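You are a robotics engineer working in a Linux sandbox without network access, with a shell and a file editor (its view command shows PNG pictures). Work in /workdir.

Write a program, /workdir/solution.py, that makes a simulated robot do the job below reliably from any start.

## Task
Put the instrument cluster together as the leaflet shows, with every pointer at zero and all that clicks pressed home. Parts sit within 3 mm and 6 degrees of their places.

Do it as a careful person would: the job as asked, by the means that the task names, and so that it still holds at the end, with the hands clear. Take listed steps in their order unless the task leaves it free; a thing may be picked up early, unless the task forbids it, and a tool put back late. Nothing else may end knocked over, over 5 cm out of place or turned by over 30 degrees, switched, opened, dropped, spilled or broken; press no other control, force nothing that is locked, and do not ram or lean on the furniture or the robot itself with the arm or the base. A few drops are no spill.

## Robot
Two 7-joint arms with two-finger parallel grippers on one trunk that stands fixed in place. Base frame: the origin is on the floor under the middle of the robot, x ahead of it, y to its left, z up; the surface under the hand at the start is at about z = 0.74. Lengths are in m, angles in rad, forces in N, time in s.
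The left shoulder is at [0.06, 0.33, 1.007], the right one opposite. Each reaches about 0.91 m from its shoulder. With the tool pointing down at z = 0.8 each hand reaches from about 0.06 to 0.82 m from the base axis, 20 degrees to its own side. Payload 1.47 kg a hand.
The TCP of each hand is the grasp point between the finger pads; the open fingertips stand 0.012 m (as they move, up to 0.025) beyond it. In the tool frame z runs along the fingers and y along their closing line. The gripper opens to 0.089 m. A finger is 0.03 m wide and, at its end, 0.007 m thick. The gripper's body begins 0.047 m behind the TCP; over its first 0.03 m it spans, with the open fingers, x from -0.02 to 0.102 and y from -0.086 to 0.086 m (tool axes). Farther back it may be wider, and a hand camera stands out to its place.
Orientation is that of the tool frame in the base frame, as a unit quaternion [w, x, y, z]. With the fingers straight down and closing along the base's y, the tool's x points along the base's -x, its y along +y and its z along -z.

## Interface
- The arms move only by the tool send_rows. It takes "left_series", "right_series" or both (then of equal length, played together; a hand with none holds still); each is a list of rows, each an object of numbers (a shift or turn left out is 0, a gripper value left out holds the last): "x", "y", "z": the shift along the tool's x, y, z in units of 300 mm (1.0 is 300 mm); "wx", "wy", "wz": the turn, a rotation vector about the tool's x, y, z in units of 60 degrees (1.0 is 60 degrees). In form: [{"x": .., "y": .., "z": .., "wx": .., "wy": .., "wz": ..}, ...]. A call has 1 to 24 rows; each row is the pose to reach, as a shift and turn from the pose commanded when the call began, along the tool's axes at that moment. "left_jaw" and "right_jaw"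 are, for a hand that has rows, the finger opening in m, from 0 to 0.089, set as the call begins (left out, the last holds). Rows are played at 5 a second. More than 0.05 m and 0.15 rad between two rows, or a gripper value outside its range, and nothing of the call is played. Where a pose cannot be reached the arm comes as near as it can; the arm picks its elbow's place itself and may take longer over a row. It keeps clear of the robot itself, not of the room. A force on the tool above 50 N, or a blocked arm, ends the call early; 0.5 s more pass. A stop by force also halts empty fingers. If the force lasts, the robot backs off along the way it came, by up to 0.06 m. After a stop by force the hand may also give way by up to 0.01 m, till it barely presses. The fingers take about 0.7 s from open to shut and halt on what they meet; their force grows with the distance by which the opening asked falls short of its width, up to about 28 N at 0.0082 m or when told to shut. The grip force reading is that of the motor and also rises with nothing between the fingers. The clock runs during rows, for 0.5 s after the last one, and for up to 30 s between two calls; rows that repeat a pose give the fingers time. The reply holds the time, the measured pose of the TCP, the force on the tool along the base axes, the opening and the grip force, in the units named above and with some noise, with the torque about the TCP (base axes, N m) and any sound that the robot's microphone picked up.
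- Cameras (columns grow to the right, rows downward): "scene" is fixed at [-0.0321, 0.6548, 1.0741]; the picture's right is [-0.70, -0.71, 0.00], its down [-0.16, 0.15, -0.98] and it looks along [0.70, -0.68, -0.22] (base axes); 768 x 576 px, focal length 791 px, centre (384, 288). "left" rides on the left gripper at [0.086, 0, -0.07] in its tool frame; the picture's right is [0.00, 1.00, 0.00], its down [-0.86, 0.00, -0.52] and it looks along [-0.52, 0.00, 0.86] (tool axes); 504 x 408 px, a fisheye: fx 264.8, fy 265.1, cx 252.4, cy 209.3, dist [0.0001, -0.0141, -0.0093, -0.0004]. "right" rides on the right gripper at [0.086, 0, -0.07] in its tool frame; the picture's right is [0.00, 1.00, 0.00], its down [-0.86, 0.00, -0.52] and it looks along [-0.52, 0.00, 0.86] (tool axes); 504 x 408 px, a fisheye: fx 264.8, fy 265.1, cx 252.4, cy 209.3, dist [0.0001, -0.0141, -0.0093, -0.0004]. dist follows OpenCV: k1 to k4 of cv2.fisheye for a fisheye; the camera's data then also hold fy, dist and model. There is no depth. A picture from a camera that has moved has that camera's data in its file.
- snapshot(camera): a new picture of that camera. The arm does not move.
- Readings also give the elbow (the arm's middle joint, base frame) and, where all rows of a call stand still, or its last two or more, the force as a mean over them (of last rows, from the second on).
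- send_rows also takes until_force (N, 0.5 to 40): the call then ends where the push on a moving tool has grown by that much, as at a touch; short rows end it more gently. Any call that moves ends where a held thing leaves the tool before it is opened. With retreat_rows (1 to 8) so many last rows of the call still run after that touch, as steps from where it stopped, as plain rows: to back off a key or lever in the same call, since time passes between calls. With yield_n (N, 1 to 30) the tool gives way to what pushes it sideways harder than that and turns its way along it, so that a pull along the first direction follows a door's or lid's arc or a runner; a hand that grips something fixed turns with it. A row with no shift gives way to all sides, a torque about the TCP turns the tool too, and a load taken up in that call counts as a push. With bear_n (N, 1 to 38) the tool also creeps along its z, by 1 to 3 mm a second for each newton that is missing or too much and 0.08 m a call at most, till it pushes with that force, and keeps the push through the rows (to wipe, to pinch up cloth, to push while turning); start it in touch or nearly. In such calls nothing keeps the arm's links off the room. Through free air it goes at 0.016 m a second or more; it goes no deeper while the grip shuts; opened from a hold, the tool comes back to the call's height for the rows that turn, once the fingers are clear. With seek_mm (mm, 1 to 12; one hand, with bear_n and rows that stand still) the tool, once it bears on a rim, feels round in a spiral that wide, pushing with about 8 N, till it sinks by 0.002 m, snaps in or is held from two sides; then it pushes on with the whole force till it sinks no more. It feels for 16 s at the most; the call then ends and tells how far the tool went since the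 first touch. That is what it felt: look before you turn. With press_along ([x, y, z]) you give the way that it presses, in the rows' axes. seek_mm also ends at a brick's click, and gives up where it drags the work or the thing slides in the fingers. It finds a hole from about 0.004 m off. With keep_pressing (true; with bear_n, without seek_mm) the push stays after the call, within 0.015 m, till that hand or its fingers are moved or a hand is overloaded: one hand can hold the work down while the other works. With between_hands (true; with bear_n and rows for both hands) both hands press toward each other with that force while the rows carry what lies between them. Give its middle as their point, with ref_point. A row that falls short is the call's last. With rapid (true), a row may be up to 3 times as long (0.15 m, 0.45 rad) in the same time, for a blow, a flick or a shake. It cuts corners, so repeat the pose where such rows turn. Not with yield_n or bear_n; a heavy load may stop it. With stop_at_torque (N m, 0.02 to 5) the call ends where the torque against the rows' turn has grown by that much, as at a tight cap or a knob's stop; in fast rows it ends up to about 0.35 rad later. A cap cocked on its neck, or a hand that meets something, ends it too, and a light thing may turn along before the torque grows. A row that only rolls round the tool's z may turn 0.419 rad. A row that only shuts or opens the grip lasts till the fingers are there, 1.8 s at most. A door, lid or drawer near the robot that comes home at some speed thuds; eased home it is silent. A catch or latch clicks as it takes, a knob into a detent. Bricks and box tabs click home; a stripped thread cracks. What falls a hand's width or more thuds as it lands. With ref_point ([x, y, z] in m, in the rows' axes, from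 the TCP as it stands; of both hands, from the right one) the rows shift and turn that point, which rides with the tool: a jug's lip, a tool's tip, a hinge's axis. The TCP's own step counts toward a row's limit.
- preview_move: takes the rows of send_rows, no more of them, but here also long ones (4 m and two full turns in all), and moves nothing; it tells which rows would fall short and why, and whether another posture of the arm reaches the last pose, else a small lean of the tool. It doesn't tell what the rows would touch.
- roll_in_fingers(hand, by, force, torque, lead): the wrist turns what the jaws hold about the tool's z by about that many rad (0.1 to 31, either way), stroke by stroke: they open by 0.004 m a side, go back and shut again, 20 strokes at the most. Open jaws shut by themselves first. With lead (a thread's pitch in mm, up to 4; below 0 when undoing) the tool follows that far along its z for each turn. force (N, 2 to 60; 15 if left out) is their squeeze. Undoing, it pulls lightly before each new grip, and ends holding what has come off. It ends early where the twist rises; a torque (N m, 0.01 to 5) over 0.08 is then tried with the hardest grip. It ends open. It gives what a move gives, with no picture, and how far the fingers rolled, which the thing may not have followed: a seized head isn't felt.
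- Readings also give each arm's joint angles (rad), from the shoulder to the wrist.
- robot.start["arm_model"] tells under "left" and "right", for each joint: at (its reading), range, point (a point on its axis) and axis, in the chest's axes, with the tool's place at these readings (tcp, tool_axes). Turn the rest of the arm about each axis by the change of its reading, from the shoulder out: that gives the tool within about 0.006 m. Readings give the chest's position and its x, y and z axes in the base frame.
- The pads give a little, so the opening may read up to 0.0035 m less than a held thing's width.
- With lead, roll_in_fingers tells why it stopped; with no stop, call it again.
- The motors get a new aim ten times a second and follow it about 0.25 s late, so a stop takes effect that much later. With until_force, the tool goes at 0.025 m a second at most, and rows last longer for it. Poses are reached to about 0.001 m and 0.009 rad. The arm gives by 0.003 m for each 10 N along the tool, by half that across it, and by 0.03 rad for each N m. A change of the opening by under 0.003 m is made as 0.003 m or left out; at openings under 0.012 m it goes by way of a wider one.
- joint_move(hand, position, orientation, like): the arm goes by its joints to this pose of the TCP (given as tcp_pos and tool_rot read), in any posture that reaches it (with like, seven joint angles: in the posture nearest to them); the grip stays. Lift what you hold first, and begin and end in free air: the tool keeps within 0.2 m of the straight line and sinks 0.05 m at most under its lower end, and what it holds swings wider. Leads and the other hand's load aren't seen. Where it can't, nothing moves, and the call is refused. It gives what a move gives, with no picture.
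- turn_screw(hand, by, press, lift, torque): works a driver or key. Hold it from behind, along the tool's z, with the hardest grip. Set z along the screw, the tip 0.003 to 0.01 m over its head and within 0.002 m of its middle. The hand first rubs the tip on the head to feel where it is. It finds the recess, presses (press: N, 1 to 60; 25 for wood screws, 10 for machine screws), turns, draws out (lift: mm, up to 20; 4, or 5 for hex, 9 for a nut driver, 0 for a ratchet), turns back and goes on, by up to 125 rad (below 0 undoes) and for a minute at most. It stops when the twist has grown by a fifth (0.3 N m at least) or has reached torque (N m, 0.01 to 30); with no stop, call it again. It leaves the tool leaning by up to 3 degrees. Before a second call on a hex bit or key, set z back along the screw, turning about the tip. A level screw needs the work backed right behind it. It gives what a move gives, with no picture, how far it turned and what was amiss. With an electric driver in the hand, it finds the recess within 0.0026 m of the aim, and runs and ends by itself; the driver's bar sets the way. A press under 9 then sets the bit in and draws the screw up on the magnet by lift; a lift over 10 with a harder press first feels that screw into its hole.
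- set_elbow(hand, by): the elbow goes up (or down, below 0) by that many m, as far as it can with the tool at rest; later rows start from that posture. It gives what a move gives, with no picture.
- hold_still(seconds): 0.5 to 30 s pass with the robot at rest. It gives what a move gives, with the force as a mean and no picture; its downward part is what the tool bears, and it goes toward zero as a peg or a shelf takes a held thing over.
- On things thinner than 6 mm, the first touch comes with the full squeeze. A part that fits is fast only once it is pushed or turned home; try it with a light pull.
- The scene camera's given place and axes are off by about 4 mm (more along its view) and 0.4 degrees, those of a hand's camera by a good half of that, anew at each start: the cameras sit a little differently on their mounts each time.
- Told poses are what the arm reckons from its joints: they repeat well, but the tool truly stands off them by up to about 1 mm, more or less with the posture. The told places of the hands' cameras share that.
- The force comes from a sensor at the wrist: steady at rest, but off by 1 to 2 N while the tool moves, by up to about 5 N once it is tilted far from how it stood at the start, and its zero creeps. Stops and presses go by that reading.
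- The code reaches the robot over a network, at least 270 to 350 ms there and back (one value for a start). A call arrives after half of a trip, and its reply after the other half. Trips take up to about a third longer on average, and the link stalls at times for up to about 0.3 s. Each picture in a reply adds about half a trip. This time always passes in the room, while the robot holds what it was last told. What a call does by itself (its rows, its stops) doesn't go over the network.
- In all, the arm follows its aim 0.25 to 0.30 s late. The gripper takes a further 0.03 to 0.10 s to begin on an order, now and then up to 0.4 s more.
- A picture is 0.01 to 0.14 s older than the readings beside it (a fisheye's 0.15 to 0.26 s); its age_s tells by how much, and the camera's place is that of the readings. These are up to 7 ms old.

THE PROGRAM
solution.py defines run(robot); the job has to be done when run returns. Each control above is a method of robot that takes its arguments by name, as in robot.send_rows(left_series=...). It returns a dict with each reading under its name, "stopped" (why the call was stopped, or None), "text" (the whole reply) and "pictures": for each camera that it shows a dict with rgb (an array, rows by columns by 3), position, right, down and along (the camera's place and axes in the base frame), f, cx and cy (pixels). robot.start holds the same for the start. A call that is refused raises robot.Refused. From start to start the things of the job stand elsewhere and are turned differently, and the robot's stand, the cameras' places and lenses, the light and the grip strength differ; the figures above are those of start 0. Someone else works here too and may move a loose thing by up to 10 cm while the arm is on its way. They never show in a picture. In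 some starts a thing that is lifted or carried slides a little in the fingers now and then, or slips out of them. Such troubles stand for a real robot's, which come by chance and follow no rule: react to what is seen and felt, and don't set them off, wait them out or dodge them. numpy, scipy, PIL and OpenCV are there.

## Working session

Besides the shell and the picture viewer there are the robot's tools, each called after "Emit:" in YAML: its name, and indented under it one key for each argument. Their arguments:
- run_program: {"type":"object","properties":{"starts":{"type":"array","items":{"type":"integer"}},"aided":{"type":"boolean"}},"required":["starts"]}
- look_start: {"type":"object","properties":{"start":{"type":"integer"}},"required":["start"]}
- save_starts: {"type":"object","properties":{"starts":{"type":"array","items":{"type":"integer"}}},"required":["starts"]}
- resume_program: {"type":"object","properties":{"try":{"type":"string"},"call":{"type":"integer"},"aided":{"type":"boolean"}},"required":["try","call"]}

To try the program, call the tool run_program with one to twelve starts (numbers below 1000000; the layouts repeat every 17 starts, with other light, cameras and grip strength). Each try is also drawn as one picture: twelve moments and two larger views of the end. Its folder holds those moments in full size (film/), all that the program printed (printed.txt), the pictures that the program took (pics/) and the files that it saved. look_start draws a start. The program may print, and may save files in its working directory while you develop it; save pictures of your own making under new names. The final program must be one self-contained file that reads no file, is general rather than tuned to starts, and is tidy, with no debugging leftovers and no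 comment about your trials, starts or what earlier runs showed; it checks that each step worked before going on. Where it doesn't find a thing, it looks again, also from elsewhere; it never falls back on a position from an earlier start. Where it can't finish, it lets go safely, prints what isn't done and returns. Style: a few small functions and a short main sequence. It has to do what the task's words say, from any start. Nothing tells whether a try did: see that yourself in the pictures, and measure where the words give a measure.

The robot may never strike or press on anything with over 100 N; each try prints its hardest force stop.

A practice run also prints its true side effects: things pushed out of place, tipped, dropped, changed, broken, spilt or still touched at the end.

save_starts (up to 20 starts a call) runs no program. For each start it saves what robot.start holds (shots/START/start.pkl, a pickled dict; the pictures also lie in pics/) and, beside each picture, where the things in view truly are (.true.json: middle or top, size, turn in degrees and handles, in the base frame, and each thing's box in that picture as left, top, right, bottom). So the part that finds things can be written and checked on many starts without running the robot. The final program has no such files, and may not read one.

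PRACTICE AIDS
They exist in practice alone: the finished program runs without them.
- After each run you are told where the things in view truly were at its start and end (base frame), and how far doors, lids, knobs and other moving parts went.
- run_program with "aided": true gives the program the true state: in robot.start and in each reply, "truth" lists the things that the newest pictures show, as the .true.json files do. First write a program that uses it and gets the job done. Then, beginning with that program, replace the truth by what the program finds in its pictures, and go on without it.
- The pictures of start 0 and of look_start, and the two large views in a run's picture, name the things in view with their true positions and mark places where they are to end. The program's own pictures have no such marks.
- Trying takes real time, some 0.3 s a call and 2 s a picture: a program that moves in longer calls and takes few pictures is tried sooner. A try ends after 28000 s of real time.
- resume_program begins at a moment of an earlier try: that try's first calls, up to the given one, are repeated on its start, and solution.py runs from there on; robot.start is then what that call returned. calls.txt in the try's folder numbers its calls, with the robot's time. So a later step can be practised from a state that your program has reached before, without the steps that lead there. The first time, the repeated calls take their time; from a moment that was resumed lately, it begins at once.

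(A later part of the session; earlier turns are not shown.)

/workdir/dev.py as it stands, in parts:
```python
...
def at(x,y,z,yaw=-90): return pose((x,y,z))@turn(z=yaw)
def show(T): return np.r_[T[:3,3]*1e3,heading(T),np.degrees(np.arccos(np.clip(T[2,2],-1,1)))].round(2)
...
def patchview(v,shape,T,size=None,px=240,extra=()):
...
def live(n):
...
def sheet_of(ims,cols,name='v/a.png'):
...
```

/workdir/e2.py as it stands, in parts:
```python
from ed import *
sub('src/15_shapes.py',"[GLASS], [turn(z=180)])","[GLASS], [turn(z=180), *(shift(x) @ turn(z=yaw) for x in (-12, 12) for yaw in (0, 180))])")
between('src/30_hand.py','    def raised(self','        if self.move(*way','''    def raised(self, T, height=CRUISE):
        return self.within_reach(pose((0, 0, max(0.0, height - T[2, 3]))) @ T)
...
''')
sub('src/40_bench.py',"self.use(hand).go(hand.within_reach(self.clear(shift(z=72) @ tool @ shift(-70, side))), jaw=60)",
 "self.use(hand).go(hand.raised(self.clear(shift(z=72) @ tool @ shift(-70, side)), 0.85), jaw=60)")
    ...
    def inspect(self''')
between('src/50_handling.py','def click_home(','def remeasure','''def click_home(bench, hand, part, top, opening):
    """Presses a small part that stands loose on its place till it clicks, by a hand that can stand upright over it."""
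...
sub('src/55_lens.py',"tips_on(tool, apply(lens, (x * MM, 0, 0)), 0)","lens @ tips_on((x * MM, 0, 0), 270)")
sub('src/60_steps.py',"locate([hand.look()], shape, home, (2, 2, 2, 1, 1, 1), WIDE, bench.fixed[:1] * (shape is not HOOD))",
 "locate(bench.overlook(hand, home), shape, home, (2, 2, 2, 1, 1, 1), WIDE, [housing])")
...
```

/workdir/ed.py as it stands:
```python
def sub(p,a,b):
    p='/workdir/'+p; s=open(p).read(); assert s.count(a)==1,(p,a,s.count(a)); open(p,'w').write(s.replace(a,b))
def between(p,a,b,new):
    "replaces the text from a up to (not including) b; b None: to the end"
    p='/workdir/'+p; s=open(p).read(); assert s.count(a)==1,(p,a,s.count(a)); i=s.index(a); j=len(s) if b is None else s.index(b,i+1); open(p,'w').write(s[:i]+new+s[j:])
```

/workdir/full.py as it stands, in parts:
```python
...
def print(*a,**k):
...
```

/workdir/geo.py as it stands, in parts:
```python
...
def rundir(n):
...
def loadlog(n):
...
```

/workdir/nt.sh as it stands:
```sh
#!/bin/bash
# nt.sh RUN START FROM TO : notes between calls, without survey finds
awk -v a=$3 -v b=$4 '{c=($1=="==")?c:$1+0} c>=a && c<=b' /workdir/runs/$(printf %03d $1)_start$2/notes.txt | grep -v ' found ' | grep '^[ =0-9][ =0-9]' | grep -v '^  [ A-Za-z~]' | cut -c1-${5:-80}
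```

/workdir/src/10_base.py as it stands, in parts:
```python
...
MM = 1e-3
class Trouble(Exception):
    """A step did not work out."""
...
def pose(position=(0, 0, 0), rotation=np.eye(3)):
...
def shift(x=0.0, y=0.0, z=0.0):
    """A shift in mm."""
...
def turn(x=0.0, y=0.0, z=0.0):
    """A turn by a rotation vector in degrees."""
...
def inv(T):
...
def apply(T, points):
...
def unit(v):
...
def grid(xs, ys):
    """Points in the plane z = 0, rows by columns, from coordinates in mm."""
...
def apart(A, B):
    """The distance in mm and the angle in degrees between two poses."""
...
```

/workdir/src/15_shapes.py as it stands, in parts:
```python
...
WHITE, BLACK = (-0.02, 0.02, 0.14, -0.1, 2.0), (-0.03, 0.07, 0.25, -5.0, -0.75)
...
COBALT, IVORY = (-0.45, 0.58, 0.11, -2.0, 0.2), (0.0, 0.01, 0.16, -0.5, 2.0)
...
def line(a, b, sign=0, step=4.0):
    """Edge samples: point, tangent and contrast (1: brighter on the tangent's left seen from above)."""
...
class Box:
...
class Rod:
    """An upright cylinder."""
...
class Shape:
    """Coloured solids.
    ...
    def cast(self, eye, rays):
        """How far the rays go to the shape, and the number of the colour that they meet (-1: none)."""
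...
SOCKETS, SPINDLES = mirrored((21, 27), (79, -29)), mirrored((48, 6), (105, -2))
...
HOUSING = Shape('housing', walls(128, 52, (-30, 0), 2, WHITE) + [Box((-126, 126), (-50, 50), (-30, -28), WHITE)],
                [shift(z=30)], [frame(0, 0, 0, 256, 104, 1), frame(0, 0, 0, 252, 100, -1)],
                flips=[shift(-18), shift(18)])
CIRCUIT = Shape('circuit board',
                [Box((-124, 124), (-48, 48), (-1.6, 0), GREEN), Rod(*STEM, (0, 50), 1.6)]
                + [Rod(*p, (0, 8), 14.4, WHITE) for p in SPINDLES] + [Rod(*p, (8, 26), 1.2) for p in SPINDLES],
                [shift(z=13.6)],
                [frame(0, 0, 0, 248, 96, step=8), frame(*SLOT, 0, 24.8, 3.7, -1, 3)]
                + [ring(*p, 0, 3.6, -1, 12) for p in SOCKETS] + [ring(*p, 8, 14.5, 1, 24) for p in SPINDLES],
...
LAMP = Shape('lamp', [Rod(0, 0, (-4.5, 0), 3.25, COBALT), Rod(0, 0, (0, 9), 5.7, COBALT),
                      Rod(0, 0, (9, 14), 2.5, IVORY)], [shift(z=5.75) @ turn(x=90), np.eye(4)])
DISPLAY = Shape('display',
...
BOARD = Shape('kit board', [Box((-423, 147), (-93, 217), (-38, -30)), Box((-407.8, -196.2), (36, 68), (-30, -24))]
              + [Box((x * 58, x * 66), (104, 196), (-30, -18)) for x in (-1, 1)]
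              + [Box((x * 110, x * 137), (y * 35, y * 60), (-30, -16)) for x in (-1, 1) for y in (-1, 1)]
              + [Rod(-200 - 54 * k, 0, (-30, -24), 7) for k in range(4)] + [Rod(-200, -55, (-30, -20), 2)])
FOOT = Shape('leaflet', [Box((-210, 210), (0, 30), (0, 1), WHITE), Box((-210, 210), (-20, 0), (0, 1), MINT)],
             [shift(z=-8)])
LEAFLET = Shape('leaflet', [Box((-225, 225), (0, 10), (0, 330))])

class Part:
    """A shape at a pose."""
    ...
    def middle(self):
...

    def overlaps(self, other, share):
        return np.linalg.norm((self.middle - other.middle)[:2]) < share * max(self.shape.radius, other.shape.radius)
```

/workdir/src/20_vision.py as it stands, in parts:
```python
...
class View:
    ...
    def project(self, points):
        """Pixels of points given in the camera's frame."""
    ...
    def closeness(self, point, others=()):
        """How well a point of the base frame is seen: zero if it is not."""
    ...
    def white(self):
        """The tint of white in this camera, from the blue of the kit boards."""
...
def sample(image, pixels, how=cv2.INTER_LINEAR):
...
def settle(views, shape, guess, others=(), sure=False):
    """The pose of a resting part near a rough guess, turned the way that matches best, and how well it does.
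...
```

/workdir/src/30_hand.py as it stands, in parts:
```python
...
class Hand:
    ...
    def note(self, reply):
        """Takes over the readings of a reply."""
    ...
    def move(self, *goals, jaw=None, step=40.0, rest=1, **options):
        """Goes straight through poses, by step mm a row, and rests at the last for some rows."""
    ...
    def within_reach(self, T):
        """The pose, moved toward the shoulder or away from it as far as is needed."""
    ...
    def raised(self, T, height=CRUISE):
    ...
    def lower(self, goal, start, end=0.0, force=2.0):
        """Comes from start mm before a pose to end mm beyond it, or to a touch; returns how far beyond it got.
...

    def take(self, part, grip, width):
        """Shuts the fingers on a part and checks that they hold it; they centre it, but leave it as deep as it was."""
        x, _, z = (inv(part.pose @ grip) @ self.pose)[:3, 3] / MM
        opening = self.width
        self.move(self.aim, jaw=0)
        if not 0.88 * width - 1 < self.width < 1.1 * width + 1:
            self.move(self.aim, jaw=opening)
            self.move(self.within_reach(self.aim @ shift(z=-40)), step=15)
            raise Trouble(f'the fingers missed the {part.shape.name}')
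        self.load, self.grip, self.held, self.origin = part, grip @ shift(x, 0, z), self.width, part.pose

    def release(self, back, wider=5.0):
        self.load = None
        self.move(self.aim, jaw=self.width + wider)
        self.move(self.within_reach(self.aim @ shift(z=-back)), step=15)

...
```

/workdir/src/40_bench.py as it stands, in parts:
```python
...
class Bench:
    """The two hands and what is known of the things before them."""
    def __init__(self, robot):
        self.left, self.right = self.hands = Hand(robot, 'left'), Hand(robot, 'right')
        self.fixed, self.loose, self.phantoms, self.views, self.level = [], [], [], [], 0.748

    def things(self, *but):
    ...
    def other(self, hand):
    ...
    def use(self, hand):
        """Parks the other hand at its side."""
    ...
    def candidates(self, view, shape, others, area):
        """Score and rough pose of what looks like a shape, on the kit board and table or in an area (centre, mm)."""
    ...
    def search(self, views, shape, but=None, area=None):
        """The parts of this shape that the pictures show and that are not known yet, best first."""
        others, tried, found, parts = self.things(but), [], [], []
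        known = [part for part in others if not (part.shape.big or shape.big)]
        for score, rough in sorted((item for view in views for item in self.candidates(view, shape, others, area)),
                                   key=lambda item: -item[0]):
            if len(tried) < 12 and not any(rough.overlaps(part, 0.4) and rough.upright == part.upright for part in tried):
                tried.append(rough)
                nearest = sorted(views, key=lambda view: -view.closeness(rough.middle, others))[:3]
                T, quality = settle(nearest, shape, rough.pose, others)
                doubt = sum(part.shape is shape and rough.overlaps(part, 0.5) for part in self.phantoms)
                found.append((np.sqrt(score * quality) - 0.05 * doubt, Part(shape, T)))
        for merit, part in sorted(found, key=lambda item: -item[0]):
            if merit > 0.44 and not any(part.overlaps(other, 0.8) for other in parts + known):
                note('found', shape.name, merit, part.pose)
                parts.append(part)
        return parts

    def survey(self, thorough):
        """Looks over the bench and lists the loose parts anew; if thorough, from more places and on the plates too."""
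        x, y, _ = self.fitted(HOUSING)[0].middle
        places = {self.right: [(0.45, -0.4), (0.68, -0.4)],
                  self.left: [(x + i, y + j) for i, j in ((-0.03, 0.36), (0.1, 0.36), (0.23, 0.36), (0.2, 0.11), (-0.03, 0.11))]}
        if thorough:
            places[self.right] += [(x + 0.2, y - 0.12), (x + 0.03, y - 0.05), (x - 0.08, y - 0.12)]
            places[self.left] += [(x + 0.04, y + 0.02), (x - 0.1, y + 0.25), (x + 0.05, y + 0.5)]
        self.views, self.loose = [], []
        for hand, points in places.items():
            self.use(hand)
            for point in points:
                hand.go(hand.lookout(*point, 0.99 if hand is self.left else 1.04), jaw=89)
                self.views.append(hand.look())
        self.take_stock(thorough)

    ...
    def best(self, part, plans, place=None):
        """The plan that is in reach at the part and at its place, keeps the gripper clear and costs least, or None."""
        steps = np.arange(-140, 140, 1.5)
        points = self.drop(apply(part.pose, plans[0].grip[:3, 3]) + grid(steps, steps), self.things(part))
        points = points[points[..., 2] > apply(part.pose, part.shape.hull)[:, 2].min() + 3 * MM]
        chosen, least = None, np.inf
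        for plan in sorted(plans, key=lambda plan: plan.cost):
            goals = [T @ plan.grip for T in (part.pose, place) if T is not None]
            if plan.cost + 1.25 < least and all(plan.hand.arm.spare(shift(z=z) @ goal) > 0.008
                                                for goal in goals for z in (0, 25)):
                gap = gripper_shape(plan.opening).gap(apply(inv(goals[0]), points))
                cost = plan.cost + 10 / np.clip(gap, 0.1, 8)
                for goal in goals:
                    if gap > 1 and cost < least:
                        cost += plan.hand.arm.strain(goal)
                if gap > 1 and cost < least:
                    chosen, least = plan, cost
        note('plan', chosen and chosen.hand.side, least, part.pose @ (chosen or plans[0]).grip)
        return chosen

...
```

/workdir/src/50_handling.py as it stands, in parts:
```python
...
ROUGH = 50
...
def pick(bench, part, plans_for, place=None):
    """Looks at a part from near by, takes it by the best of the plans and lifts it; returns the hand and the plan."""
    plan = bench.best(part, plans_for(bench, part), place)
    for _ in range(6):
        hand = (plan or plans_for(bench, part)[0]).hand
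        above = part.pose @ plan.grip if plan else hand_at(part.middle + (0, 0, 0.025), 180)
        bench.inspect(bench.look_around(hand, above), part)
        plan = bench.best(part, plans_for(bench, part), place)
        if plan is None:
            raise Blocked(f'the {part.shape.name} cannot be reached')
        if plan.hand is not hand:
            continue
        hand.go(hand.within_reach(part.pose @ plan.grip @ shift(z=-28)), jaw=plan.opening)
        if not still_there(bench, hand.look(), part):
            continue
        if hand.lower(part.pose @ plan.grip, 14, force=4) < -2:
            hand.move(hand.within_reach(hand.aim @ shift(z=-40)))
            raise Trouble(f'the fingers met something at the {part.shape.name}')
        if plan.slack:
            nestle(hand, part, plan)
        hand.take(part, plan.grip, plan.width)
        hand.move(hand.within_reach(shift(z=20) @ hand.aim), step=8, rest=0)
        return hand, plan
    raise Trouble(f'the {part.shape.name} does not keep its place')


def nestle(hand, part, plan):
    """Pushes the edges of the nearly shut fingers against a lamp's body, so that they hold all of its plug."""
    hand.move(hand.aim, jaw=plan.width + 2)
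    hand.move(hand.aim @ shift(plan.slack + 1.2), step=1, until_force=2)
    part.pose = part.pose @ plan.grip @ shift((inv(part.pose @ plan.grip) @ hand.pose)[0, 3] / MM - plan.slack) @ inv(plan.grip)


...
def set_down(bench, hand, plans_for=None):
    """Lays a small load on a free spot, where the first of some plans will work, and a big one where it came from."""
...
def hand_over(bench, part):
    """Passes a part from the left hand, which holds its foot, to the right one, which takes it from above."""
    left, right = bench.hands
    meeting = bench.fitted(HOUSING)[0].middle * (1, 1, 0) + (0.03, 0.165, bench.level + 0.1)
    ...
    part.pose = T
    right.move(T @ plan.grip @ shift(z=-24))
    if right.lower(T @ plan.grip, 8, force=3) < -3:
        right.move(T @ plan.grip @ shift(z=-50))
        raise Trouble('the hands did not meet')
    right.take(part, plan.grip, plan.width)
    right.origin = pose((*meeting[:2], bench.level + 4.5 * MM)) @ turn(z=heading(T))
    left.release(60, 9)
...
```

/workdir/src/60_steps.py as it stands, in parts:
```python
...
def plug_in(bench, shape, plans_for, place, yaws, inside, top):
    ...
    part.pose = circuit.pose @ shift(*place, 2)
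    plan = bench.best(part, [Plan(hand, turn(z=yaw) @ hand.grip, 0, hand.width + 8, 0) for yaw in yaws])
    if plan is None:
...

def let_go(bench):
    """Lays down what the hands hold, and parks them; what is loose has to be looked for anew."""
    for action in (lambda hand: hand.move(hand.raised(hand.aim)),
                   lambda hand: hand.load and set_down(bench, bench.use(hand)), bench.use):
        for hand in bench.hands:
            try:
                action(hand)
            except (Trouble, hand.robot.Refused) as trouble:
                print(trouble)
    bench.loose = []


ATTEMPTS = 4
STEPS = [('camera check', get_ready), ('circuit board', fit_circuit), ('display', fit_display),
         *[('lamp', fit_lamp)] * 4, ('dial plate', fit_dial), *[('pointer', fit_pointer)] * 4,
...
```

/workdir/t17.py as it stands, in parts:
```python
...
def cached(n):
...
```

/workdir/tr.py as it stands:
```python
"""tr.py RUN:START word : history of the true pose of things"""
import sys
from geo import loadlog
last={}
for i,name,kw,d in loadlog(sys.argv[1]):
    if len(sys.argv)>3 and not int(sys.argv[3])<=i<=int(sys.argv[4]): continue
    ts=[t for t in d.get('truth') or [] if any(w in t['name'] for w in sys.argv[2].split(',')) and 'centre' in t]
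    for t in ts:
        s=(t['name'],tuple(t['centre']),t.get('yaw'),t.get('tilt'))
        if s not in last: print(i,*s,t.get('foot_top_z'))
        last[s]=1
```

```bash
cd /workdir && ./nt.sh 27 0 195 226; python3 calls.py 27:0 214 224; echo; ./nt.sh 27 1 340 364;  python3 calls.py 27:1 356 362; echo; ./nt.sh 27 5 300 322; python3 calls.py 27:5 314 320
```

```text
197 in hand lamp 0.58 -0.2 -0.1 -0.2 0 0 0
197 remeasure circuit board 0.96 -1 -0.5 0.1 0 0 -0.1
200 touch lamp 0.86 531.8 -60.7 789.2 19.9 179.9
203 over  1.50 -0.1 0.4 1.5 0.1 0 0.1
205 pressed lamp 1.00 0.1 0 0.1 -0.3 -0.1 0.1
== lamp (call 207, cpu 103)
207 plan left 68.71 739.4 154 768.1 -10.1 180
207 plan left 68.71 739.4 154 768.1 -10.1 180
216 inspect lamp 0.78 730.1 159.4 744.7 -29.6 90
216 plan left 70.47 737.8 155.5 767.5 -0.1 180
218 still lamp 0.60 -0.4 0 -0.3 0 2.2 0
224 !! lamp: the fingers missed the lamp
== lamp (call 228, cpu 105)
214 snaps camera=left t0   
215 send_ l n6 [664.3, 127.0, 850.0] w60.1 F[-0.4, 0.3, -0.2] jaw=0.06 t419   
216 snaps camera=left t0   
217 send_ l n6 [737.2, 155.6, 794.1] w26.0 F[-0.3, 0.1, -0.3] jaw=0.0258 t423   
218 snaps camera=left t0   
219 send_ l n3 [738.2, 156.2, 785.8] w26.0 F[-0.4, 0.2, -0.1] uf=4 t425   
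220 send_ l n3 [737.0, 156.1, 781.5] w26.0 F[-0.2, 0.0, -0.2] uf=4 t427   
221 send_ l n9 [738.2, 156.4, 767.3] w26.0 F[-0.3, 0.2, -0.2] uf=4 t429   
222 send_ l n2 [738.2, 156.4, 767.6] w14.8 F[-0.2, 0.1, 0.3] jaw=0.0 t431   
223 send_ l n2 [738.1, 156.4, 767.5] w25.5 F[-0.3, 0.1, -0.2] jaw=0.026 t432   
224 send_ l n4 [737.5, 156.4, 807.0] w25.5 F[-0.2, 0.0, -0.2]  t434   

341 over  1.30 0.1 0.1 1.3 0 0 0.3
343 pressed lamp 1.00 0.5 0.4 0.2 0.3 0 0.3
== lamp (call 345, cpu 111)
345 plan left 58.10 445.9 245.9 773.9 -124.3 180
345 plan left 58.10 445.9 245.9 773.9 -124.3 180
354 inspect lamp 0.64 442.4 241.2 752.4 140.8 90
354 plan left 4.41 431 228.1 774.8 49.3 180
358 still lamp 0.68 -0.3 0 -0.4 0 -0.3 0
362 !! lamp: the fingers met something at the lamp
== lamp (call 366, cpu 112)
356 joint l n0 [430.5, 228.6, 875.1] w16.0 F[0.2, 0.7, -0.2]  t651   
357 send_ l n4 [430.8, 228.1, 803.0] w16.0 F[0.0, 0.6, -0.1]  t653   
358 snaps camera=left t0   
359 send_ l n4 [431.3, 227.8, 791.7] w16.0 F[0.0, 0.5, -0.3] uf=4 t655   
360 send_ l n2 [430.4, 227.4, 788.8] w16.0 F[0.1, 0.2, -0.3] uf=4 t656   
361 send_ l n9 [431.1, 227.2, 776.8] w15.6 F[-0.7, 1.0, 0.4] uf=4 t659 stopped in row 9 (left hand): the force on the too  
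362 send_ l n2 [431.4, 227.1, 816.2] w16.0 F[0.1, 0.4, -0.3]  t660   

301 over  1.30 -0.8 0.3 1.3 0 0.1 0
303 pressed lamp 1.00 -0.7 -0.1 0.2 0 -0.2 0
== lamp (call 305, cpu 106)
305 plan left 9.05 719.7 102.8 767.1 167.8 180
305 plan left 9.05 719.7 102.8 767.1 167.8 180
314 inspect lamp 0.73 702.5 106.4 746.8 -103.6 90
314 plan left 9.48 719.4 102.3 768.1 166.2 180
316 still lamp 0.71 0.3 0 0.1 0 -0.2 0
320 !! lamp: the fingers met something at the lamp
== lamp (call 324, cpu 107)
314 snaps camera=left t0   
315 send_ l n5 [718.9, 102.2, 795.3] w15.5 F[0.0, 0.0, 0.1] jaw=0.0155 t580   
316 snaps camera=left t0   
317 send_ l n4 [719.5, 102.0, 785.8] w15.5 F[0.1, 0.0, 0.3] uf=4 t582   
318 send_ l n3 [719.3, 102.2, 782.0] w15.5 F[0.2, -0.1, 0.3] uf=4 t584   
319 send_ l n8 [719.4, 101.4, 771.3] w15.5 F[0.2, -0.1, 0.1] uf=4 t586 stopped in row 8 (left hand): the force on the too  
320 send_ l n2 [719.0, 101.6, 812.3] w15.5 F[0.3, 0.1, 0.2]  t588   
```

```bash
cd /workdir && python3 tr.py 27:1 lamp 300 410 | tail -8;  ./nt.sh 27 1 395 408;  python3 calls.py 27:1 400 406; python3 tr.py 27:5 lamp 300 400 | tail -5; ./nt.sh 27 5 355 380; grep leaflet runs/027_start[15]/notes.txt | head; python3 - <<'E'
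from dev import *
ims=[]
for r,cs in (('27:1',(354,358)),('27:5',(314,316))):
    V,h=live(r)
    for c in cs: ims.append(np.ascontiguousarray(V[c].rgb.astype(np.uint8)[::-1,::-1]))
sheet_of(ims,2)
E
```

```text
338 blue dial lamp (0.474, 0.096, 0.767) -157.0 0 [0.758, 0.777]
339 blue dial lamp (0.472, 0.1, 0.771) -157.0 0 [0.762, 0.781]
340 blue dial lamp (0.472, 0.1, 0.769) -156.0 0 [0.759, 0.779]
341 blue dial lamp (0.472, 0.1, 0.764) -156.0 0 [0.754, 0.774]
342 blue dial lamp (0.529, -0.001, 0.763) -42.0 0 [0.753, 0.773]
342 blue dial lamp (0.473, 0.099, 0.763) -156.0 1 [0.753, 0.773]
342 blue dial lamp (0.529, 0.041, 0.763) -168.0 0 [0.753, 0.773]
344 blue dial lamp (0.473, 0.099, 0.763) -156.0 0 [0.753, 0.773]
400 inspect lamp 0.69 443 240 753.2 140.8 90
400 plan left 7.36 432.1 226.6 774.8 51 180
402 still lamp 0.66 0.6 0 0.4 0 -0.2 0
406 !! lamp: the fingers met something at the lamp
400 snaps camera=left t0   
401 send_ l n6 [431.8, 226.9, 802.8] w15.3 F[-0.2, 0.6, -0.5] jaw=0.0155 t745   
402 snaps camera=left t0   
403 send_ l n4 [432.0, 226.5, 791.7] w15.3 F[-0.1, 0.3, -0.5] uf=4 t748   
404 send_ l n3 [431.7, 227.6, 789.7] w15.3 F[-0.3, 0.5, -0.7] uf=4 t749   
405 send_ l n9 [432.1, 227.5, 777.2] w15.3 F[-0.4, 0.7, -0.1] uf=4 t752 stopped in row 9 (left hand): the force on the too  
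406 send_ l n2 [431.4, 227.6, 817.5] w15.3 F[-0.1, 0.6, -0.8]  t753   
395 blue dial lamp (0.426, -0.058, 0.764) -138.0 1 [0.754, 0.774]
396 blue dial lamp (0.425, -0.058, 0.763) -139.0 1 [0.753, 0.773]
397 blue dial lamp (0.425, 0.099, 0.763) -161.0 0 [0.753, 0.773]
397 blue dial lamp (0.425, -0.059, 0.763) -138.0 1 [0.753, 0.773]
398 blue dial lamp (0.425, -0.059, 0.763) -139.0 0 [0.753, 0.773]
358 inspect lamp 0.73 704.2 106.1 744.5 -100.6 90
358 plan left 8.76 720.4 103 767.8 169.3 180
360 still lamp 0.68 -0.5 0 0.8 0 -2 0
376 hand-over lamp 0.71 -0.4 1.1 -1 0 0 0
runs/027_start1/notes.txt: 50 found leaflet 0.00 772.7 8.5 738.4 -90 35
runs/027_start5/notes.txt: 50 found leaflet 0.00 730.1 -77.7 739.7 -93 35
```

View /workdir/v/a.png

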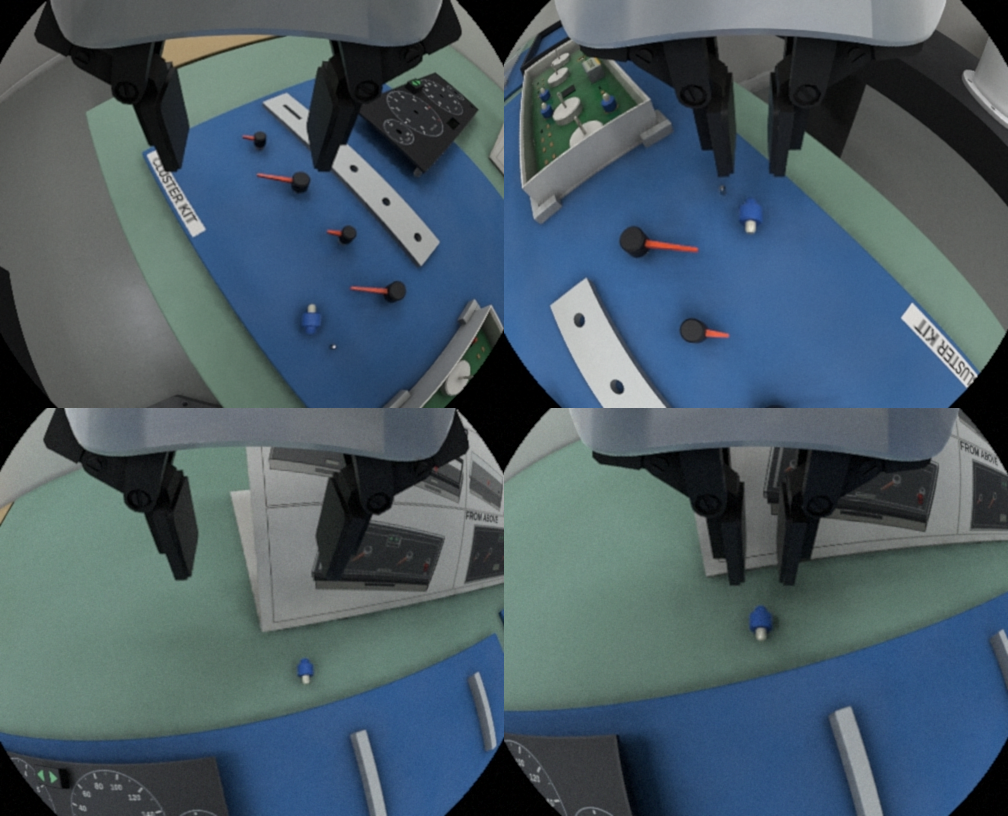

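```bash
cd /workdir && python3 - <<'E'
from dev import *
V,h=live('27:1'); ims=[]
H=at(.503,.020,.778)
for l in open('runs/027_start1/notes.txt'):
    if 'found housing' in l: print(l.strip())
for c in (350,354,358,402):
    if c not in V: continue
    pin=Shape('p',[Rod(-200,-55,(-30,-20),2,WHITE)])
    ims.append(patchview(V[c],pin,H,size=16,px=300))
sheet_of(ims,4)
E
```

```text
6 found housing 0.63 503.1 20.2 778.1 89.5 0
8 found housing 0.66 502.7 20 777.5 89.6 0
17 found housing 0.67 503.9 19.7 776 89.8 0
```

View /workdir/v/a.png

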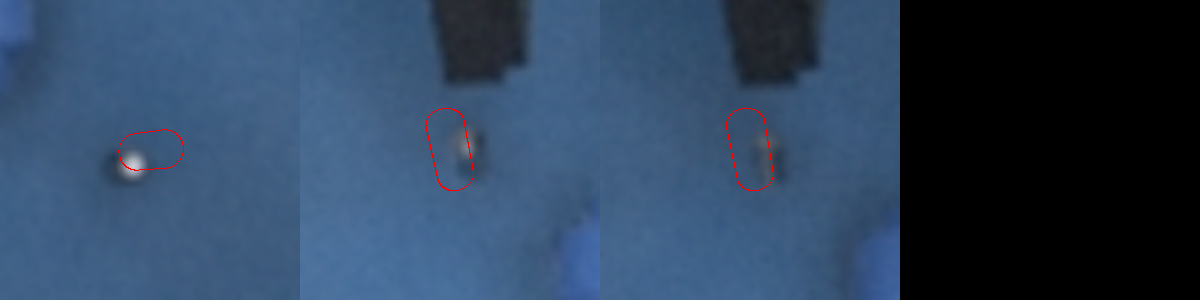

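```bash
cd /workdir && cat > e.py <<'E'
from ed import *
sub('src/15_shapes.py',"[Rod(-200, -55, (-30, -20), 2)]","[Rod(-200, -55, (-30, -24), 3)]")
sub('src/15_shapes.py',"[Box((-225, 225), (0, 10), (0, 330))]","[Box((-225, 225), (-3, 10), (0, 330))]")
sub('src/15_shapes.py',"""Rod(0, 0, (9, 14), 2.5, IVORY)], [shift(z=5.75) @ turn(x=90), np.eye(4)])""","""Rod(0, 0, (9, 14), 2.5, IVORY)], [shift(z=5.75) @ turn(x=90), np.eye(4), shift(z=4.5)])""")
sub('src/15_shapes.py',"""    def overlaps(self, other, share):""","""    def same(self, other):
        return (self.overlaps(other, 0.4) and self.upright == other.upright
                and abs(self.middle[2] - other.middle[2]) < 3 * MM)

    def overlaps(self, other, share):""")
B='src/40_bench.py'
sub(B,"not any(rough.overlaps(part, 0.4) and rough.upright == part.upright for part in tried)","not any(rough.same(part) for part in tried)")
sub(B,"len(tried) < 12","len(tried) < 16")
sub(B,"self.fixed, self.loose, self.phantoms, self.views, self.level = [], [], [], [], 0.748","self.fixed, self.loose, self.views, self.level = [], [], [], 0.748\n        self.phantoms, self.snags = [], []")
sub(B,"""                cost = plan.cost + 10 / np.clip(gap, 0.1, 8)
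""","""                cost = plan.cost + 10 / np.clip(gap, 0.1, 8)
                cost += 100 * sum(np.less(apart(goals[0], snag), (6, 12)).all() for snag in self.snags)
""")
F='src/50_handling.py'
between(F,"        if hand.lower(part.pose @ plan.grip, 14","def nestle",'''        goal = part.pose @ plan.grip
        if hand.lower(goal, 14, force=4) > -2:
            if plan.slack:
                nestle(hand, part, plan)
            if hand.take(part, plan.grip, plan.width, 0.12 if plan.cost < ROUGH else 0.4):
                hand.move(hand.within_reach(shift(z=20) @ hand.aim), step=8, rest=0)
                return hand, plan
        note('snag', part.shape.name, hand.width, inv(goal) @ hand.pose)
        bench.snags.append(goal)
        hand.move(hand.within_reach(hand.aim @ shift(z=-40)), step=15)
    raise Trouble(f'the {part.shape.name} could not be taken')


''')
sub(F,"    for _ in range(6):\n        hand = (plan","    for _ in range(8):\n        hand = (plan")
sub(F,"""    if right.lower(T @ plan.grip, 8, force=3) < -3:
        right.move(T @ plan.grip @ shift(z=-50))
        raise Trouble('the hands did not meet')
    right.take(part, plan.grip, plan.width)
""","""    if right.lower(T @ plan.grip, 8, force=3) < -3 or not right.take(part, plan.grip, plan.width):
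        right.move(T @ plan.grip @ shift(z=-50))
        raise Trouble('the hands did not meet')
""")
between('src/30_hand.py',"    def take(","    def release",'''    def take(self, part, grip, width, tolerance=0.12):
        """Shuts the fingers on a part and tells whether they hold it; they centre it, but leave it as deep as it was."""
        x, _, z = (inv(part.pose @ grip) @ self.pose)[:3, 3] / MM
        opening = self.width
        self.move(self.aim, jaw=0)
        if abs(self.width - width) > tolerance * width + 1:
            self.move(self.aim, jaw=opening)
            return False
        self.load, self.grip, self.held, self.origin = part, grip @ shift(x, 0, z), self.width, part.pose
        return True

''')
S='src/60_steps.py'
sub(S,"""        hand.take(part, plan.grip, plan.width)
        hand.move(part.pose @ turn(z=-angle) @ inv(part.pose) @ hand.aim)
""","""        if hand.take(part, plan.grip, plan.width):
            hand.move(part.pose @ turn(z=-angle) @ inv(part.pose) @ hand.aim)
""")
sub(S,"0, hand.width + 8, 0) for yaw in yaws]","0, hand.width + 2, 0) for yaw in yaws]")
E
python3 e.py; cat > t48.py <<'E'
from dev import *
import dev,types,time
def bench_at(run,calls):
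    V,hands=live(run); L=loadlog(run); B=Bench(types.SimpleNamespace(start=L[0][3]))
    hs=[l.split() for l in open(rundir(run)+'/notes.txt') if 'found housing' in l][-1]; x,y,z,yaw=map(float,hs[4:8])
    H=at(x/1e3,y/1e3,z/1e3,yaw if yaw<0 else yaw-180); B.fixed=[Part(HOUSING,H),Part(BOARD,H)]; B.level=H[2,3]-.03
    B.views=[V[c] for c in V if calls[0]<=c<=calls[1]]
    return B,H,V
if __name__=='__main__':
  for run,c in (('27:2',(364,400)),('27:3',(403,440)),('27:6',(356,392))):
    B,H,V=bench_at(run,c); B.views=B.views[:7]; C=Part(CIRCUIT,H@shift(z=-20.5)); B.fixed+=[C]+[Part(LAMP,C.pose@shift(*p)) for p in SOCKETS[:3]]
    Bench.search.__globals__['note']=lambda w,n,m,T: print('  ',n,round(m,2),show(T))
    print(run,[v.call for v in B.views]); B.search(B.views,LAMP)
E
OMP_NUM_THREADS=1 python3 t48.py
```

```text
27:2 [375, 379, 385, 389, 393, 397]
27:3 [414, 418, 424, 428, 432, 436, 440]
27:6 [369, 373, 379, 381, 385, 389]
```

```bash
cd /workdir && for s in 0 5 8; do echo "--$s"; grep -v 'found\|plan\|still\|inspect\|in hand\|remeasure\|calib\|carry' runs/027_start$s/notes.txt | awk '{ if ($1=="==") printf "\n%s ",$2; else if ($2=="over") printf "o%s(%s,%s) ",$3,$4,$5; else if ($2=="touch") printf "t%s ",$(NF-5); else if ($2=="top") printf "top%s ",$3; else if ($2=="needle") printf "n%s ",$NF; else if ($2=="lies") printf "lies%s ",$(NF-6); else if ($2=="rows") printf "ROWS "; else if ($2=="pressed") printf "P%s ",$4; else if ($2=="lens") printf "down%s ",$7; else printf "%s ",$2}'; echo; done; grep -c rows runs/027_start*/notes.txt
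```

```text
--0

camera 
circuit o0.07(-0.4,0) lies0.75 
display hand-over t0.98 o1.60(-0.2,0.3) P1.00 
lamp ROWS hand-over t0.86 o1.50(-0.1,0.4) P1.00 
lamp !! 
lamp ROWS hand-over t-0.17 o1.50(0,0.5) P1.00 
lamp hand-over t-0.04 o2.90(-0.4,0.6) P1.00 
lamp hand-over t-0.36 o0.90(0.2,0.1) P1.00 
dial o3.05(0.2,-0.3) o2.68(0.4,0.6) o-0.26(-0.3,-0.4) lies0.78 
pointer spindle t1.61 o1.00(-0.3,0.1) n0 top1.21 n-0.4 
pointer spindle t1.16 o1.40(-0.1,0.7) n0.3 top0.66 n0.4 
pointer spindle t0.37 o1.10(-0.3,-0.4) n1.3 top0.71 n0.8 
pointer spindle t-0.61 o0.90(0,0.2) n0.4 top0.55 n1.1 
hood o-0.96(0.1,0) lies0.99 
lens down0.7 
catches top2.12 
button t-3.30 o-1.10(0.4,0.1) !! !! 
--5

camera 
circuit o0.08(-0.2,0.5) lies0.80 
display ROWS hand-over t0.99 o1.60(-0.4,0.2) P1.00 
lamp hand-over t1.05 o1.20(0.3,0.1) P1.00 
lamp hand-over t0.16 o1.60(0.2,0.2) P1.00 
lamp hand-over t0.41 o1.30(-0.8,0.3) P1.00 
lamp !! 
lamp hand-over t-0.18 o1.20(0.2,-0.1) P1.00 
dial o0.07(-0.5,-0.1) lies0.63 
pointer spindle t3.80 o-0.10(0.3,0.1) n14.7 n0.4 top1.38 n0.2 
pointer spindle t0.17 o0.90(-0.2,-0.6) n-0.5 top1.78 n0.5 
pointer spindle t-1.70 o1.00(0.3,-0.3) n0.6 top1.71 n0.6 
pointer spindle t-0.32 o3.10(0.3,-0.2) n-15.8 n-0.7 top-0.08 n0.9 
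hood o-1.08(-0.1,-0.2) lies0.97 
lens down1.3 
catches top2.09 
button t-2.12 o-1.00(-0.2,0.4) !! !! 
--8

camera 
circuit o1.06(0.6,0.8) lies0.80 
display ROWS hand-over t-0.07 o1.40(0,0) P1.00 
lamp hand-over t-0.16 o1.60(-1,0.2) P1.00 
lamp hand-over t-0.48 o1.50(-0.3,1.3) P1.00 
lamp hand-over t1.12 o1.30(-0.5,0.1) P1.00 
lamp ROWS hand-over t0.32 o1.50(0.2,0.1) P1.00 
dial o0.45(0,0) lies0.78 
pointer spindle t0.93 o1.10(-0.1,0.2) n0.6 top1.61 n0.8 
pointer spindle t0.49 o0.90(-0.6,0.2) n-0.3 top1.30 n-0.2 
pointer spindle t-0.65 o0.90(-0.1,-0.2) n0 top1.19 n0.2 
pointer spindle t1.33 o3.20(-0.1,0.3) n-9.2 n-3.4 n0.3 top-0.88 n0 
hood o1.02(0.7,0.4) lies0.99 
lens down0.3 
catches top1.37 
button t-2.23 o1.60(-0.1,-0.1) !! !! 
runs/027_start0/notes.txt:2
runs/027_start1/notes.txt:1
runs/027_start2/notes.txt:2
runs/027_start3/notes.txt:3
runs/027_start5/notes.txt:1
runs/027_start6/notes.txt:3
runs/027_start7/notes.txt:2
runs/027_start8/notes.txt:2
```

```bash
cd /workdir && cat > t49.py <<'E'
from t48 import *
ims=[]
for run,c,p in (('27:2',(364,400),(.551,.133)),('27:3',(403,440),(.415,.192))):
    B,H,V=bench_at(run,c); T=at(*p,.7525)
    vs=sorted(B.views,key=lambda v:-v.closeness(T[:3,3]))[:3]
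    for v in vs:
        ims.append(patchview(v,LAMP,T,px=250))
        print(v.call,round(v.closeness(T[:3,3]),1),[(round(s,2),show(P.pose)[[2,4]].tolist()) for s,P in B.candidates(v,LAMP,B.things(),None) if np.linalg.norm(P.middle[:2]-p)<.012])
    print(settle(vs,LAMP,T,B.things())[1])
sheet_of(ims,3)
E
OMP_NUM_THREADS=1 python3 t49.py
```

```text
397 2.7 []
389 2.4 [(np.float64(0.24), [753.65, 90.0]), (np.float64(0.22), [753.65, 90.0]), (np.float64(0.19), [752.4, 0.0])]
385 2.4 [(np.float64(0.23), [753.65, 90.0]), (np.float64(0.23), [753.65, 90.0])]
0.5904189130682924
440 3.9 [(np.float64(0.29), [753.35, 90.0]), (np.float64(0.22), [753.35, 90.0]), (0.2, [752.1, 0.0])]
424 2.5 [(np.float64(0.27), [753.35, 90.0]), (np.float64(0.19), [753.35, 90.0])]
428 2.4 [(np.float64(0.25), [753.35, 90.0])]
0.5024952314752628
```

View /workdir/v/a.png

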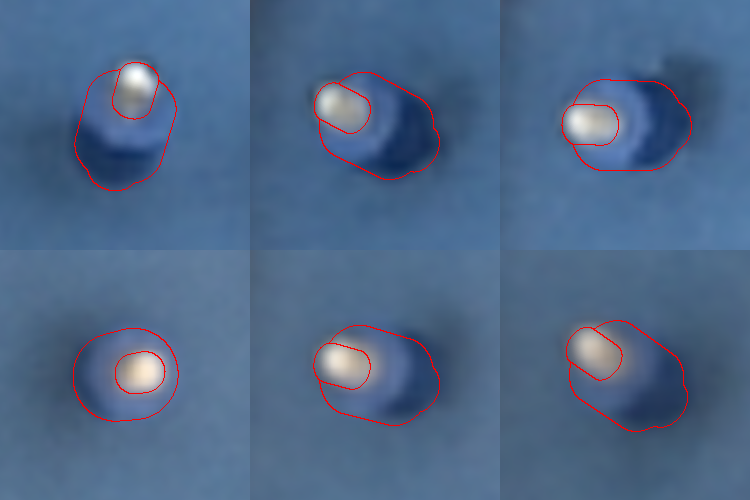

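```bash
cd /workdir && cat > t50.py <<'E'
from t48 import *
import t17
def tints(v,shape,T):
    st=np.linspace(-1,1,70)*16; C=inv(v.camera)@T; c=apply(C,shape.middle); a=unit(np.cross(c,(.4,1,0)))
    rays=unit(apply(pose(c,np.transpose([a,np.cross(unit(c),a),unit(c)])),grid(st,st))); d,paint=shape.cast(inv(C)[:3,3],rays@C[:3,:3])
    t=sample(v.tint,v.project(rays))-v.hand.white; k=np.ones((5,5),np.uint8)
    return t[cv2.erode((paint==0).astype(np.uint8),k)>0], t[cv2.dilate((paint>=0).astype(np.uint8),k,iterations=2)==0]
U,G,Ly=[],[],[]
for run,c,p in (('27:2',(364,400),(.551,.133)),('27:3',(403,440),(.415,.192)),('27:6',(356,395),(.4,.083)),('27:7',(359,398),(.411,.093))):
    B,H,V=bench_at(run,c); T=at(*p,.7525); vs=sorted(B.views,key=lambda v:-v.closeness(T[:3,3]))[:3]; T=settle(vs,LAMP,T)[0]
    for v in vs: a,b=tints(v,LAMP,T); U.append(a); G.append(b)
for n in (1,3,6,8,9,12):
    B,T,H=t17.cached(n)
    for P in B.loose:
        if P.shape is LAMP:
            v=max(B.views,key=lambda v:v.closeness(P.middle)); a,b=tints(v,LAMP,P.pose); Ly.append(a); G.append(b)
im=np.zeros((500,500,3),np.uint8)
for k,S in enumerate((U,Ly,G)):
    S=np.vstack(S); Hh=np.histogram2d(S[:,1],S[:,0],bins=100,range=[[0,1],[-.9,.1]])[0]; im[...,k]=cv2.resize((255*(Hh/Hh.max())**(.5 if k<2 else .3)).astype(np.uint8),(500,500),interpolation=0)[::-1]
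for k in range(1,10): im[50*k,::4]=im[::4,50*k]=160
Image.fromarray(im).save('v/a.png')
E
OMP_NUM_THREADS=1 python3 t50.py
```

```text
(no output)
```

View /workdir/v/a.png

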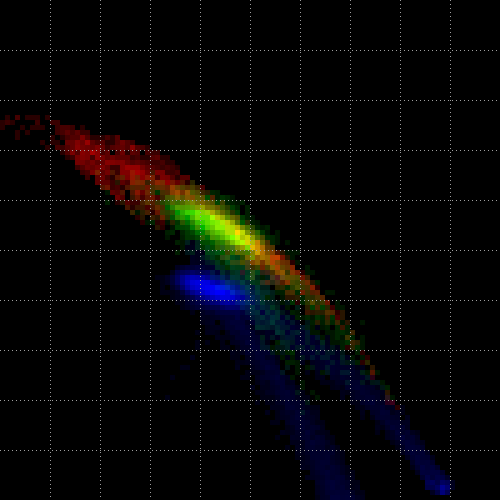

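```bash
cd /workdir && cat > e.py <<'E'
from ed import *
between('src/15_shapes.py',"# A colour is log","def line(",'''# A colour is u = log(red / green), v = log(blue / green), their tolerance and the range of log(green), all against
# white. Gloss and shade may stretch it along u, while v falls by slant.
Colour = namedtuple('Colour', 'u v tolerance dark light stretch slant', defaults=[1.0, 0.0])
BLUE, GREEN = Colour(-0.47, 0.41, 0.09, -2.0, 0.2), Colour(-0.52, -0.32, 0.22, -2.0, 0.2)
MINT, GLASS = Colour(-0.19, -0.07, 0.08, -1.2, 0.6), Colour(-0.29, 0.32, 0.08, -1.5, 0.2)
WHITE, BLACK = Colour(-0.02, 0.02, 0.14, -0.1, 2.0), Colour(-0.03, 0.07, 0.25, -5.0, -0.75)
GREY, OLIVE = Colour(-0.04, 0.07, 0.1, -1.2, 0.3), Colour(-0.04, -0.2, 0.14, -1.4, 0.4)
COBALT, IVORY = Colour(-0.47, 0.57, 0.09, -2.5, 0.2, 3.5, 0.6), Colour(0.0, 0.01, 0.16, -0.5, 2.0)
RED, ORANGE = Colour(1.15, 0.0, 0.65, -3.0, 0.2), Colour(0.65, -0.1, 0.62, -1.5, 0.5)
AMBER, SLATE = Colour(0.3, -0.75, 0.45, -2.0, 0.5), Colour(-0.03, 0.07, 0.2, -5.0, -0.4)


''')
between('src/20_vision.py',"            u, v, light = (self.tint","            self.maps[colour] =",'''            u, v, light = (self.tint - self.hand.white - (colour.u, colour.v, 0)).transpose(2, 0, 1)
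            off = ((u / colour.stretch) ** 2 + (v + colour.slant * u) ** 2) / colour.tolerance ** 2
            within = np.clip(0.5 + 4 * np.minimum(light - colour.dark, colour.light - light), 0, 1)
''')
E
python3 e.py; export OMP_NUM_THREADS=1; python3 t48.py; python3 t49.py; (python3 t17.py 'range(0,17,2)' > v/o1 2>&1 & python3 t17.py 'range(1,17,2)' > v/o2 2>&1; wait); cat v/o1 v/o2
```

```text
27:2 [375, 379, 385, 389, 393, 397]
27:3 [414, 418, 424, 428, 432, 436, 440]
   lamp 0.53 [414.81 193.54 752.08   0.01   0.  ]
27:6 [369, 373, 379, 381, 385, 389]
   lamp 0.46 [401.79  87.53 753.88 -12.29  90.  ]
397 2.7 []
389 2.4 [(np.float64(0.41), [753.65, 90.0]), (np.float64(0.26), [747.9, 0.0]), (np.float64(0.25), [752.4, 0.0])]
385 2.4 [(np.float64(0.44), [753.65, 90.0]), (np.float64(0.25), [747.9, 0.0]), (np.float64(0.25), [752.4, 0.0])]
0.6845667062792843
440 3.9 [(np.float64(0.36), [753.35, 90.0]), (np.float64(0.24), [753.35, 90.0]), (np.float64(0.43), [747.6, 0.0]), (np.float64(0.46), [752.1, 0.0])]
424 2.5 [(np.float64(0.46), [753.35, 90.0]), (np.float64(0.22), [747.6, 0.0]), (np.float64(0.23), [752.1, 0.0])]
428 2.4 [(np.float64(0.43), [753.35, 90.0])]
0.5944607902149955
Still running in the background as job /tmp/bash_jobs.1000/093866d37269 (pid 7922).
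```

```bash
cd /workdir && cat v/o1 v/o2
```

```text
0 (87s) cir: 73 dia: 83 X50/99 X44/99 hoo: 64 len: 64 lam: 67 67 65 64 lon: 72 70 sho: 66 62 but: 80 dis: 65 X46/99 X44/99
2 (101s) cir: 73 dia: 83 X51/99 X49/99 hoo: 61 len: 66 lam: 68 66 63 62 lon: 72 70 sho: 68 61 but: 72 dis: 66 X47/99 X46/99 X44/99 X44/99
4 (93s) cir: 75 dia: 84 X47/99 X44/99 hoo: 66 len: 63 lam: 69 68 67 64 lon: 70 69 sho: 66 62 but: 74 dis: 61 X52/99 X51/99 X47/99 X47/99
6 (90s) cir: 69 dia: 78 X50/99 hoo: 53 len: 59 lam: 65 65 61 55 lon: 65 65 sho: 63 60 but: 76 dis: 70 X50/59 X47/99
8 (92s) cir: 70 dia: 81 hoo: 65 len: 67 lam: 68 66 65 60 lon: 71 70 sho: 67 66 but: 76 dis: 66 X52/99 X46/99 X44/99
10 (96s) cir: 72 dia: 84 X48/99 X47/99 hoo: 61 len: 57 lam: 63 63 62 60 lon: 72 70 sho: 65 59 but: 73 dis: 61 X50/99 X45/99 X45/99
12 (88s) cir: 73 dia: 80 X47/99 hoo: 66 len: 60 lam: 66 66 66 64 lon: 71 69 sho: 64 63 but: 73 dis: 73 X46/99 X46/99 X46/99
14 (85s) cir: 76 dia: 85 X47/99 X46/99 X46/99 hoo: 71 len: 66 lam: 64 63 60 MISS lon: 72 69 sho: 67 64 but: 79 dis: 68 X52/99 X46/99 X44/99
16 (93s) cir: 68 dia: 84 X52/99 X49/99 hoo: 71 len: 67 lam: 67 66 65 64 lon: 73 71 sho: 67 66 but: 76 dis: 71 X50/34 X45/60
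1 (90s) cir: 69 dia: 77 X48/99 hoo: 65 len: 61 lam: 67 66 66 64 lon: 66 64 sho: 63 55 but: 71 dis: 70 X47/99 X46/99 X45/99
3 (95s) cir: 73 dia: 84 X50/99 hoo: 68 len: 61 lam: 66 65 63 60 lon: 71 70 sho: 67 65 but: 71 dis: 73 X47/99 X45/99 X44/99
5 (94s) cir: 73 dia: 81 X52/99 hoo: 67 len: 62 lam: 68 63 63 63 lon: 69 67 sho: 65 61 but: 74 dis: 72 X48/99
7 (88s) cir: 72 dia: 82 hoo: 68 len: 61 lam: 68 65 63 60 lon: 72 72 sho: 66 65 but: 74 dis: X60/7 X46/99 X46/99 X45/99 X44/99 X44/99 MISS
9 (92s) cir: 70 dia: 81 X50/99 X48/99 hoo: 71 len: 66 lam: 63 62 62 59 lon: 71 69 sho: 65 60 but: 77 dis: 66 X46/99 X46/99
11 (95s) cir: 73 dia: 79 X49/99 hoo: 71 len: 55 lam: 66 63 62 57 lon: 69 66 sho: 61 58 but: 72 dis: 59 X46/99 X46/99 X44/99
13 (85s) cir: 74 dia: 80 X50/99 X45/99 hoo: 71 len: 63 lam: 65 65 64 63 lon: 69 68 sho: 65 62 but: 79 dis: 66 X45/99 X44/99
15 (82s) cir: 69 dia: 81 X50/99 X46/99 hoo: 67 len: 52 lam: 69 66 63 60 lon: 69 68 sho: 65 58 but: 70 dis: 65 X48/99 X47/99
```

```bash
cd /workdir && cat > e.py <<'E'
from ed import *
B='src/40_bench.py'
sub(B,"self.phantoms, self.snags = [], []","self.phantoms, self.snags, self.laid = [], [], []")
sub(B,"self.views, self.loose = [], []","self.views, self.loose, self.laid = [], self.laid, []")
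S='src/60_steps.py'
between(S,"def let_go(","ATTEMPTS =",'''def let_go(bench):
    """Lays down what the hands hold, and parks them; what else is loose has to be looked for anew."""
    bench.laid = [hand.load for hand in bench.hands if hand.load]
    for action in (lambda hand: hand.move(hand.raised(hand.aim)),
                   lambda hand: hand.load and set_down(bench, bench.use(hand)), bench.use):
        for hand in bench.hands:
            try:
                action(hand)
            except (Trouble, hand.robot.Refused) as trouble:
                print(trouble)
    bench.loose = []


''')
sub(S,"bench.laid = [hand.load for hand in bench.hands if hand.load]","bench.laid = list({hand.load for hand in bench.hands if hand.load})")
E
python3 e.py; for f in runs/02[3-7]_start*/notes.txt; do awk -v f=$f '$2=="inspect"{q=$(NF-5); if (q<0.52 && $3!="lens" || q<0.42) {print substr(f,6,11),$0; getline; print "      ",$0}}' $f; done | cut -c1-90 | head -60
```

```text
023_start0/ 356 inspect button 0.12 419.6 -7 758.4 0 0
       356 found button 0.81 440.6 -25.3 761.6 0 0
023_start3/ 304 inspect short pointer 0.05 455 485 749.1 114.9 0
       304 found short pointer 0.64 534.3 471.6 749.4 114.5 0
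025_start10 366 inspect lens 0.41 708.3 -232.8 765.7 94.4 0
       366 found lens 0.58 708.5 -245.9 767.5 -85.3 0
025_start14 272 inspect short pointer 0.15 882 -232.8 750 75 0
       272 !! pointer: the short pointer is no longer there
026_start1/ 252 inspect lamp 0.05 442.6 239.6 753.1 141.3 90
       252 found lamp 0.62 423.4 299 752.8 142.1 90
026_start5/ 230 inspect display 0.49 425 -343.2 757.4 46.5 90.4
       230 found display 0.66 414.2 -334.2 747.4 44.4 84
026_start7/ 349 inspect lamp 0.50 460.2 -341.4 744.4 46.7 90
       349 found lamp 0.61 456.9 -345.4 745 48.6 90
027_start3/ 251 inspect lamp 0.04 489.6 197.6 753.2 -75.1 90
       251 found lamp 0.62 463.6 184 753.4 -76.1 90
027_start7/ 110 inspect display 0.13 455.9 355 748.6 -105.8 83.6
       110 found display 0.68 470.6 409.2 747.6 59.5 88.2
027_start8/ 342 inspect lamp 0.10 565.9 109 755.3 161.2 90
       342 found lamp 0.61 668.9 89.7 753.5 -172.9 90
```

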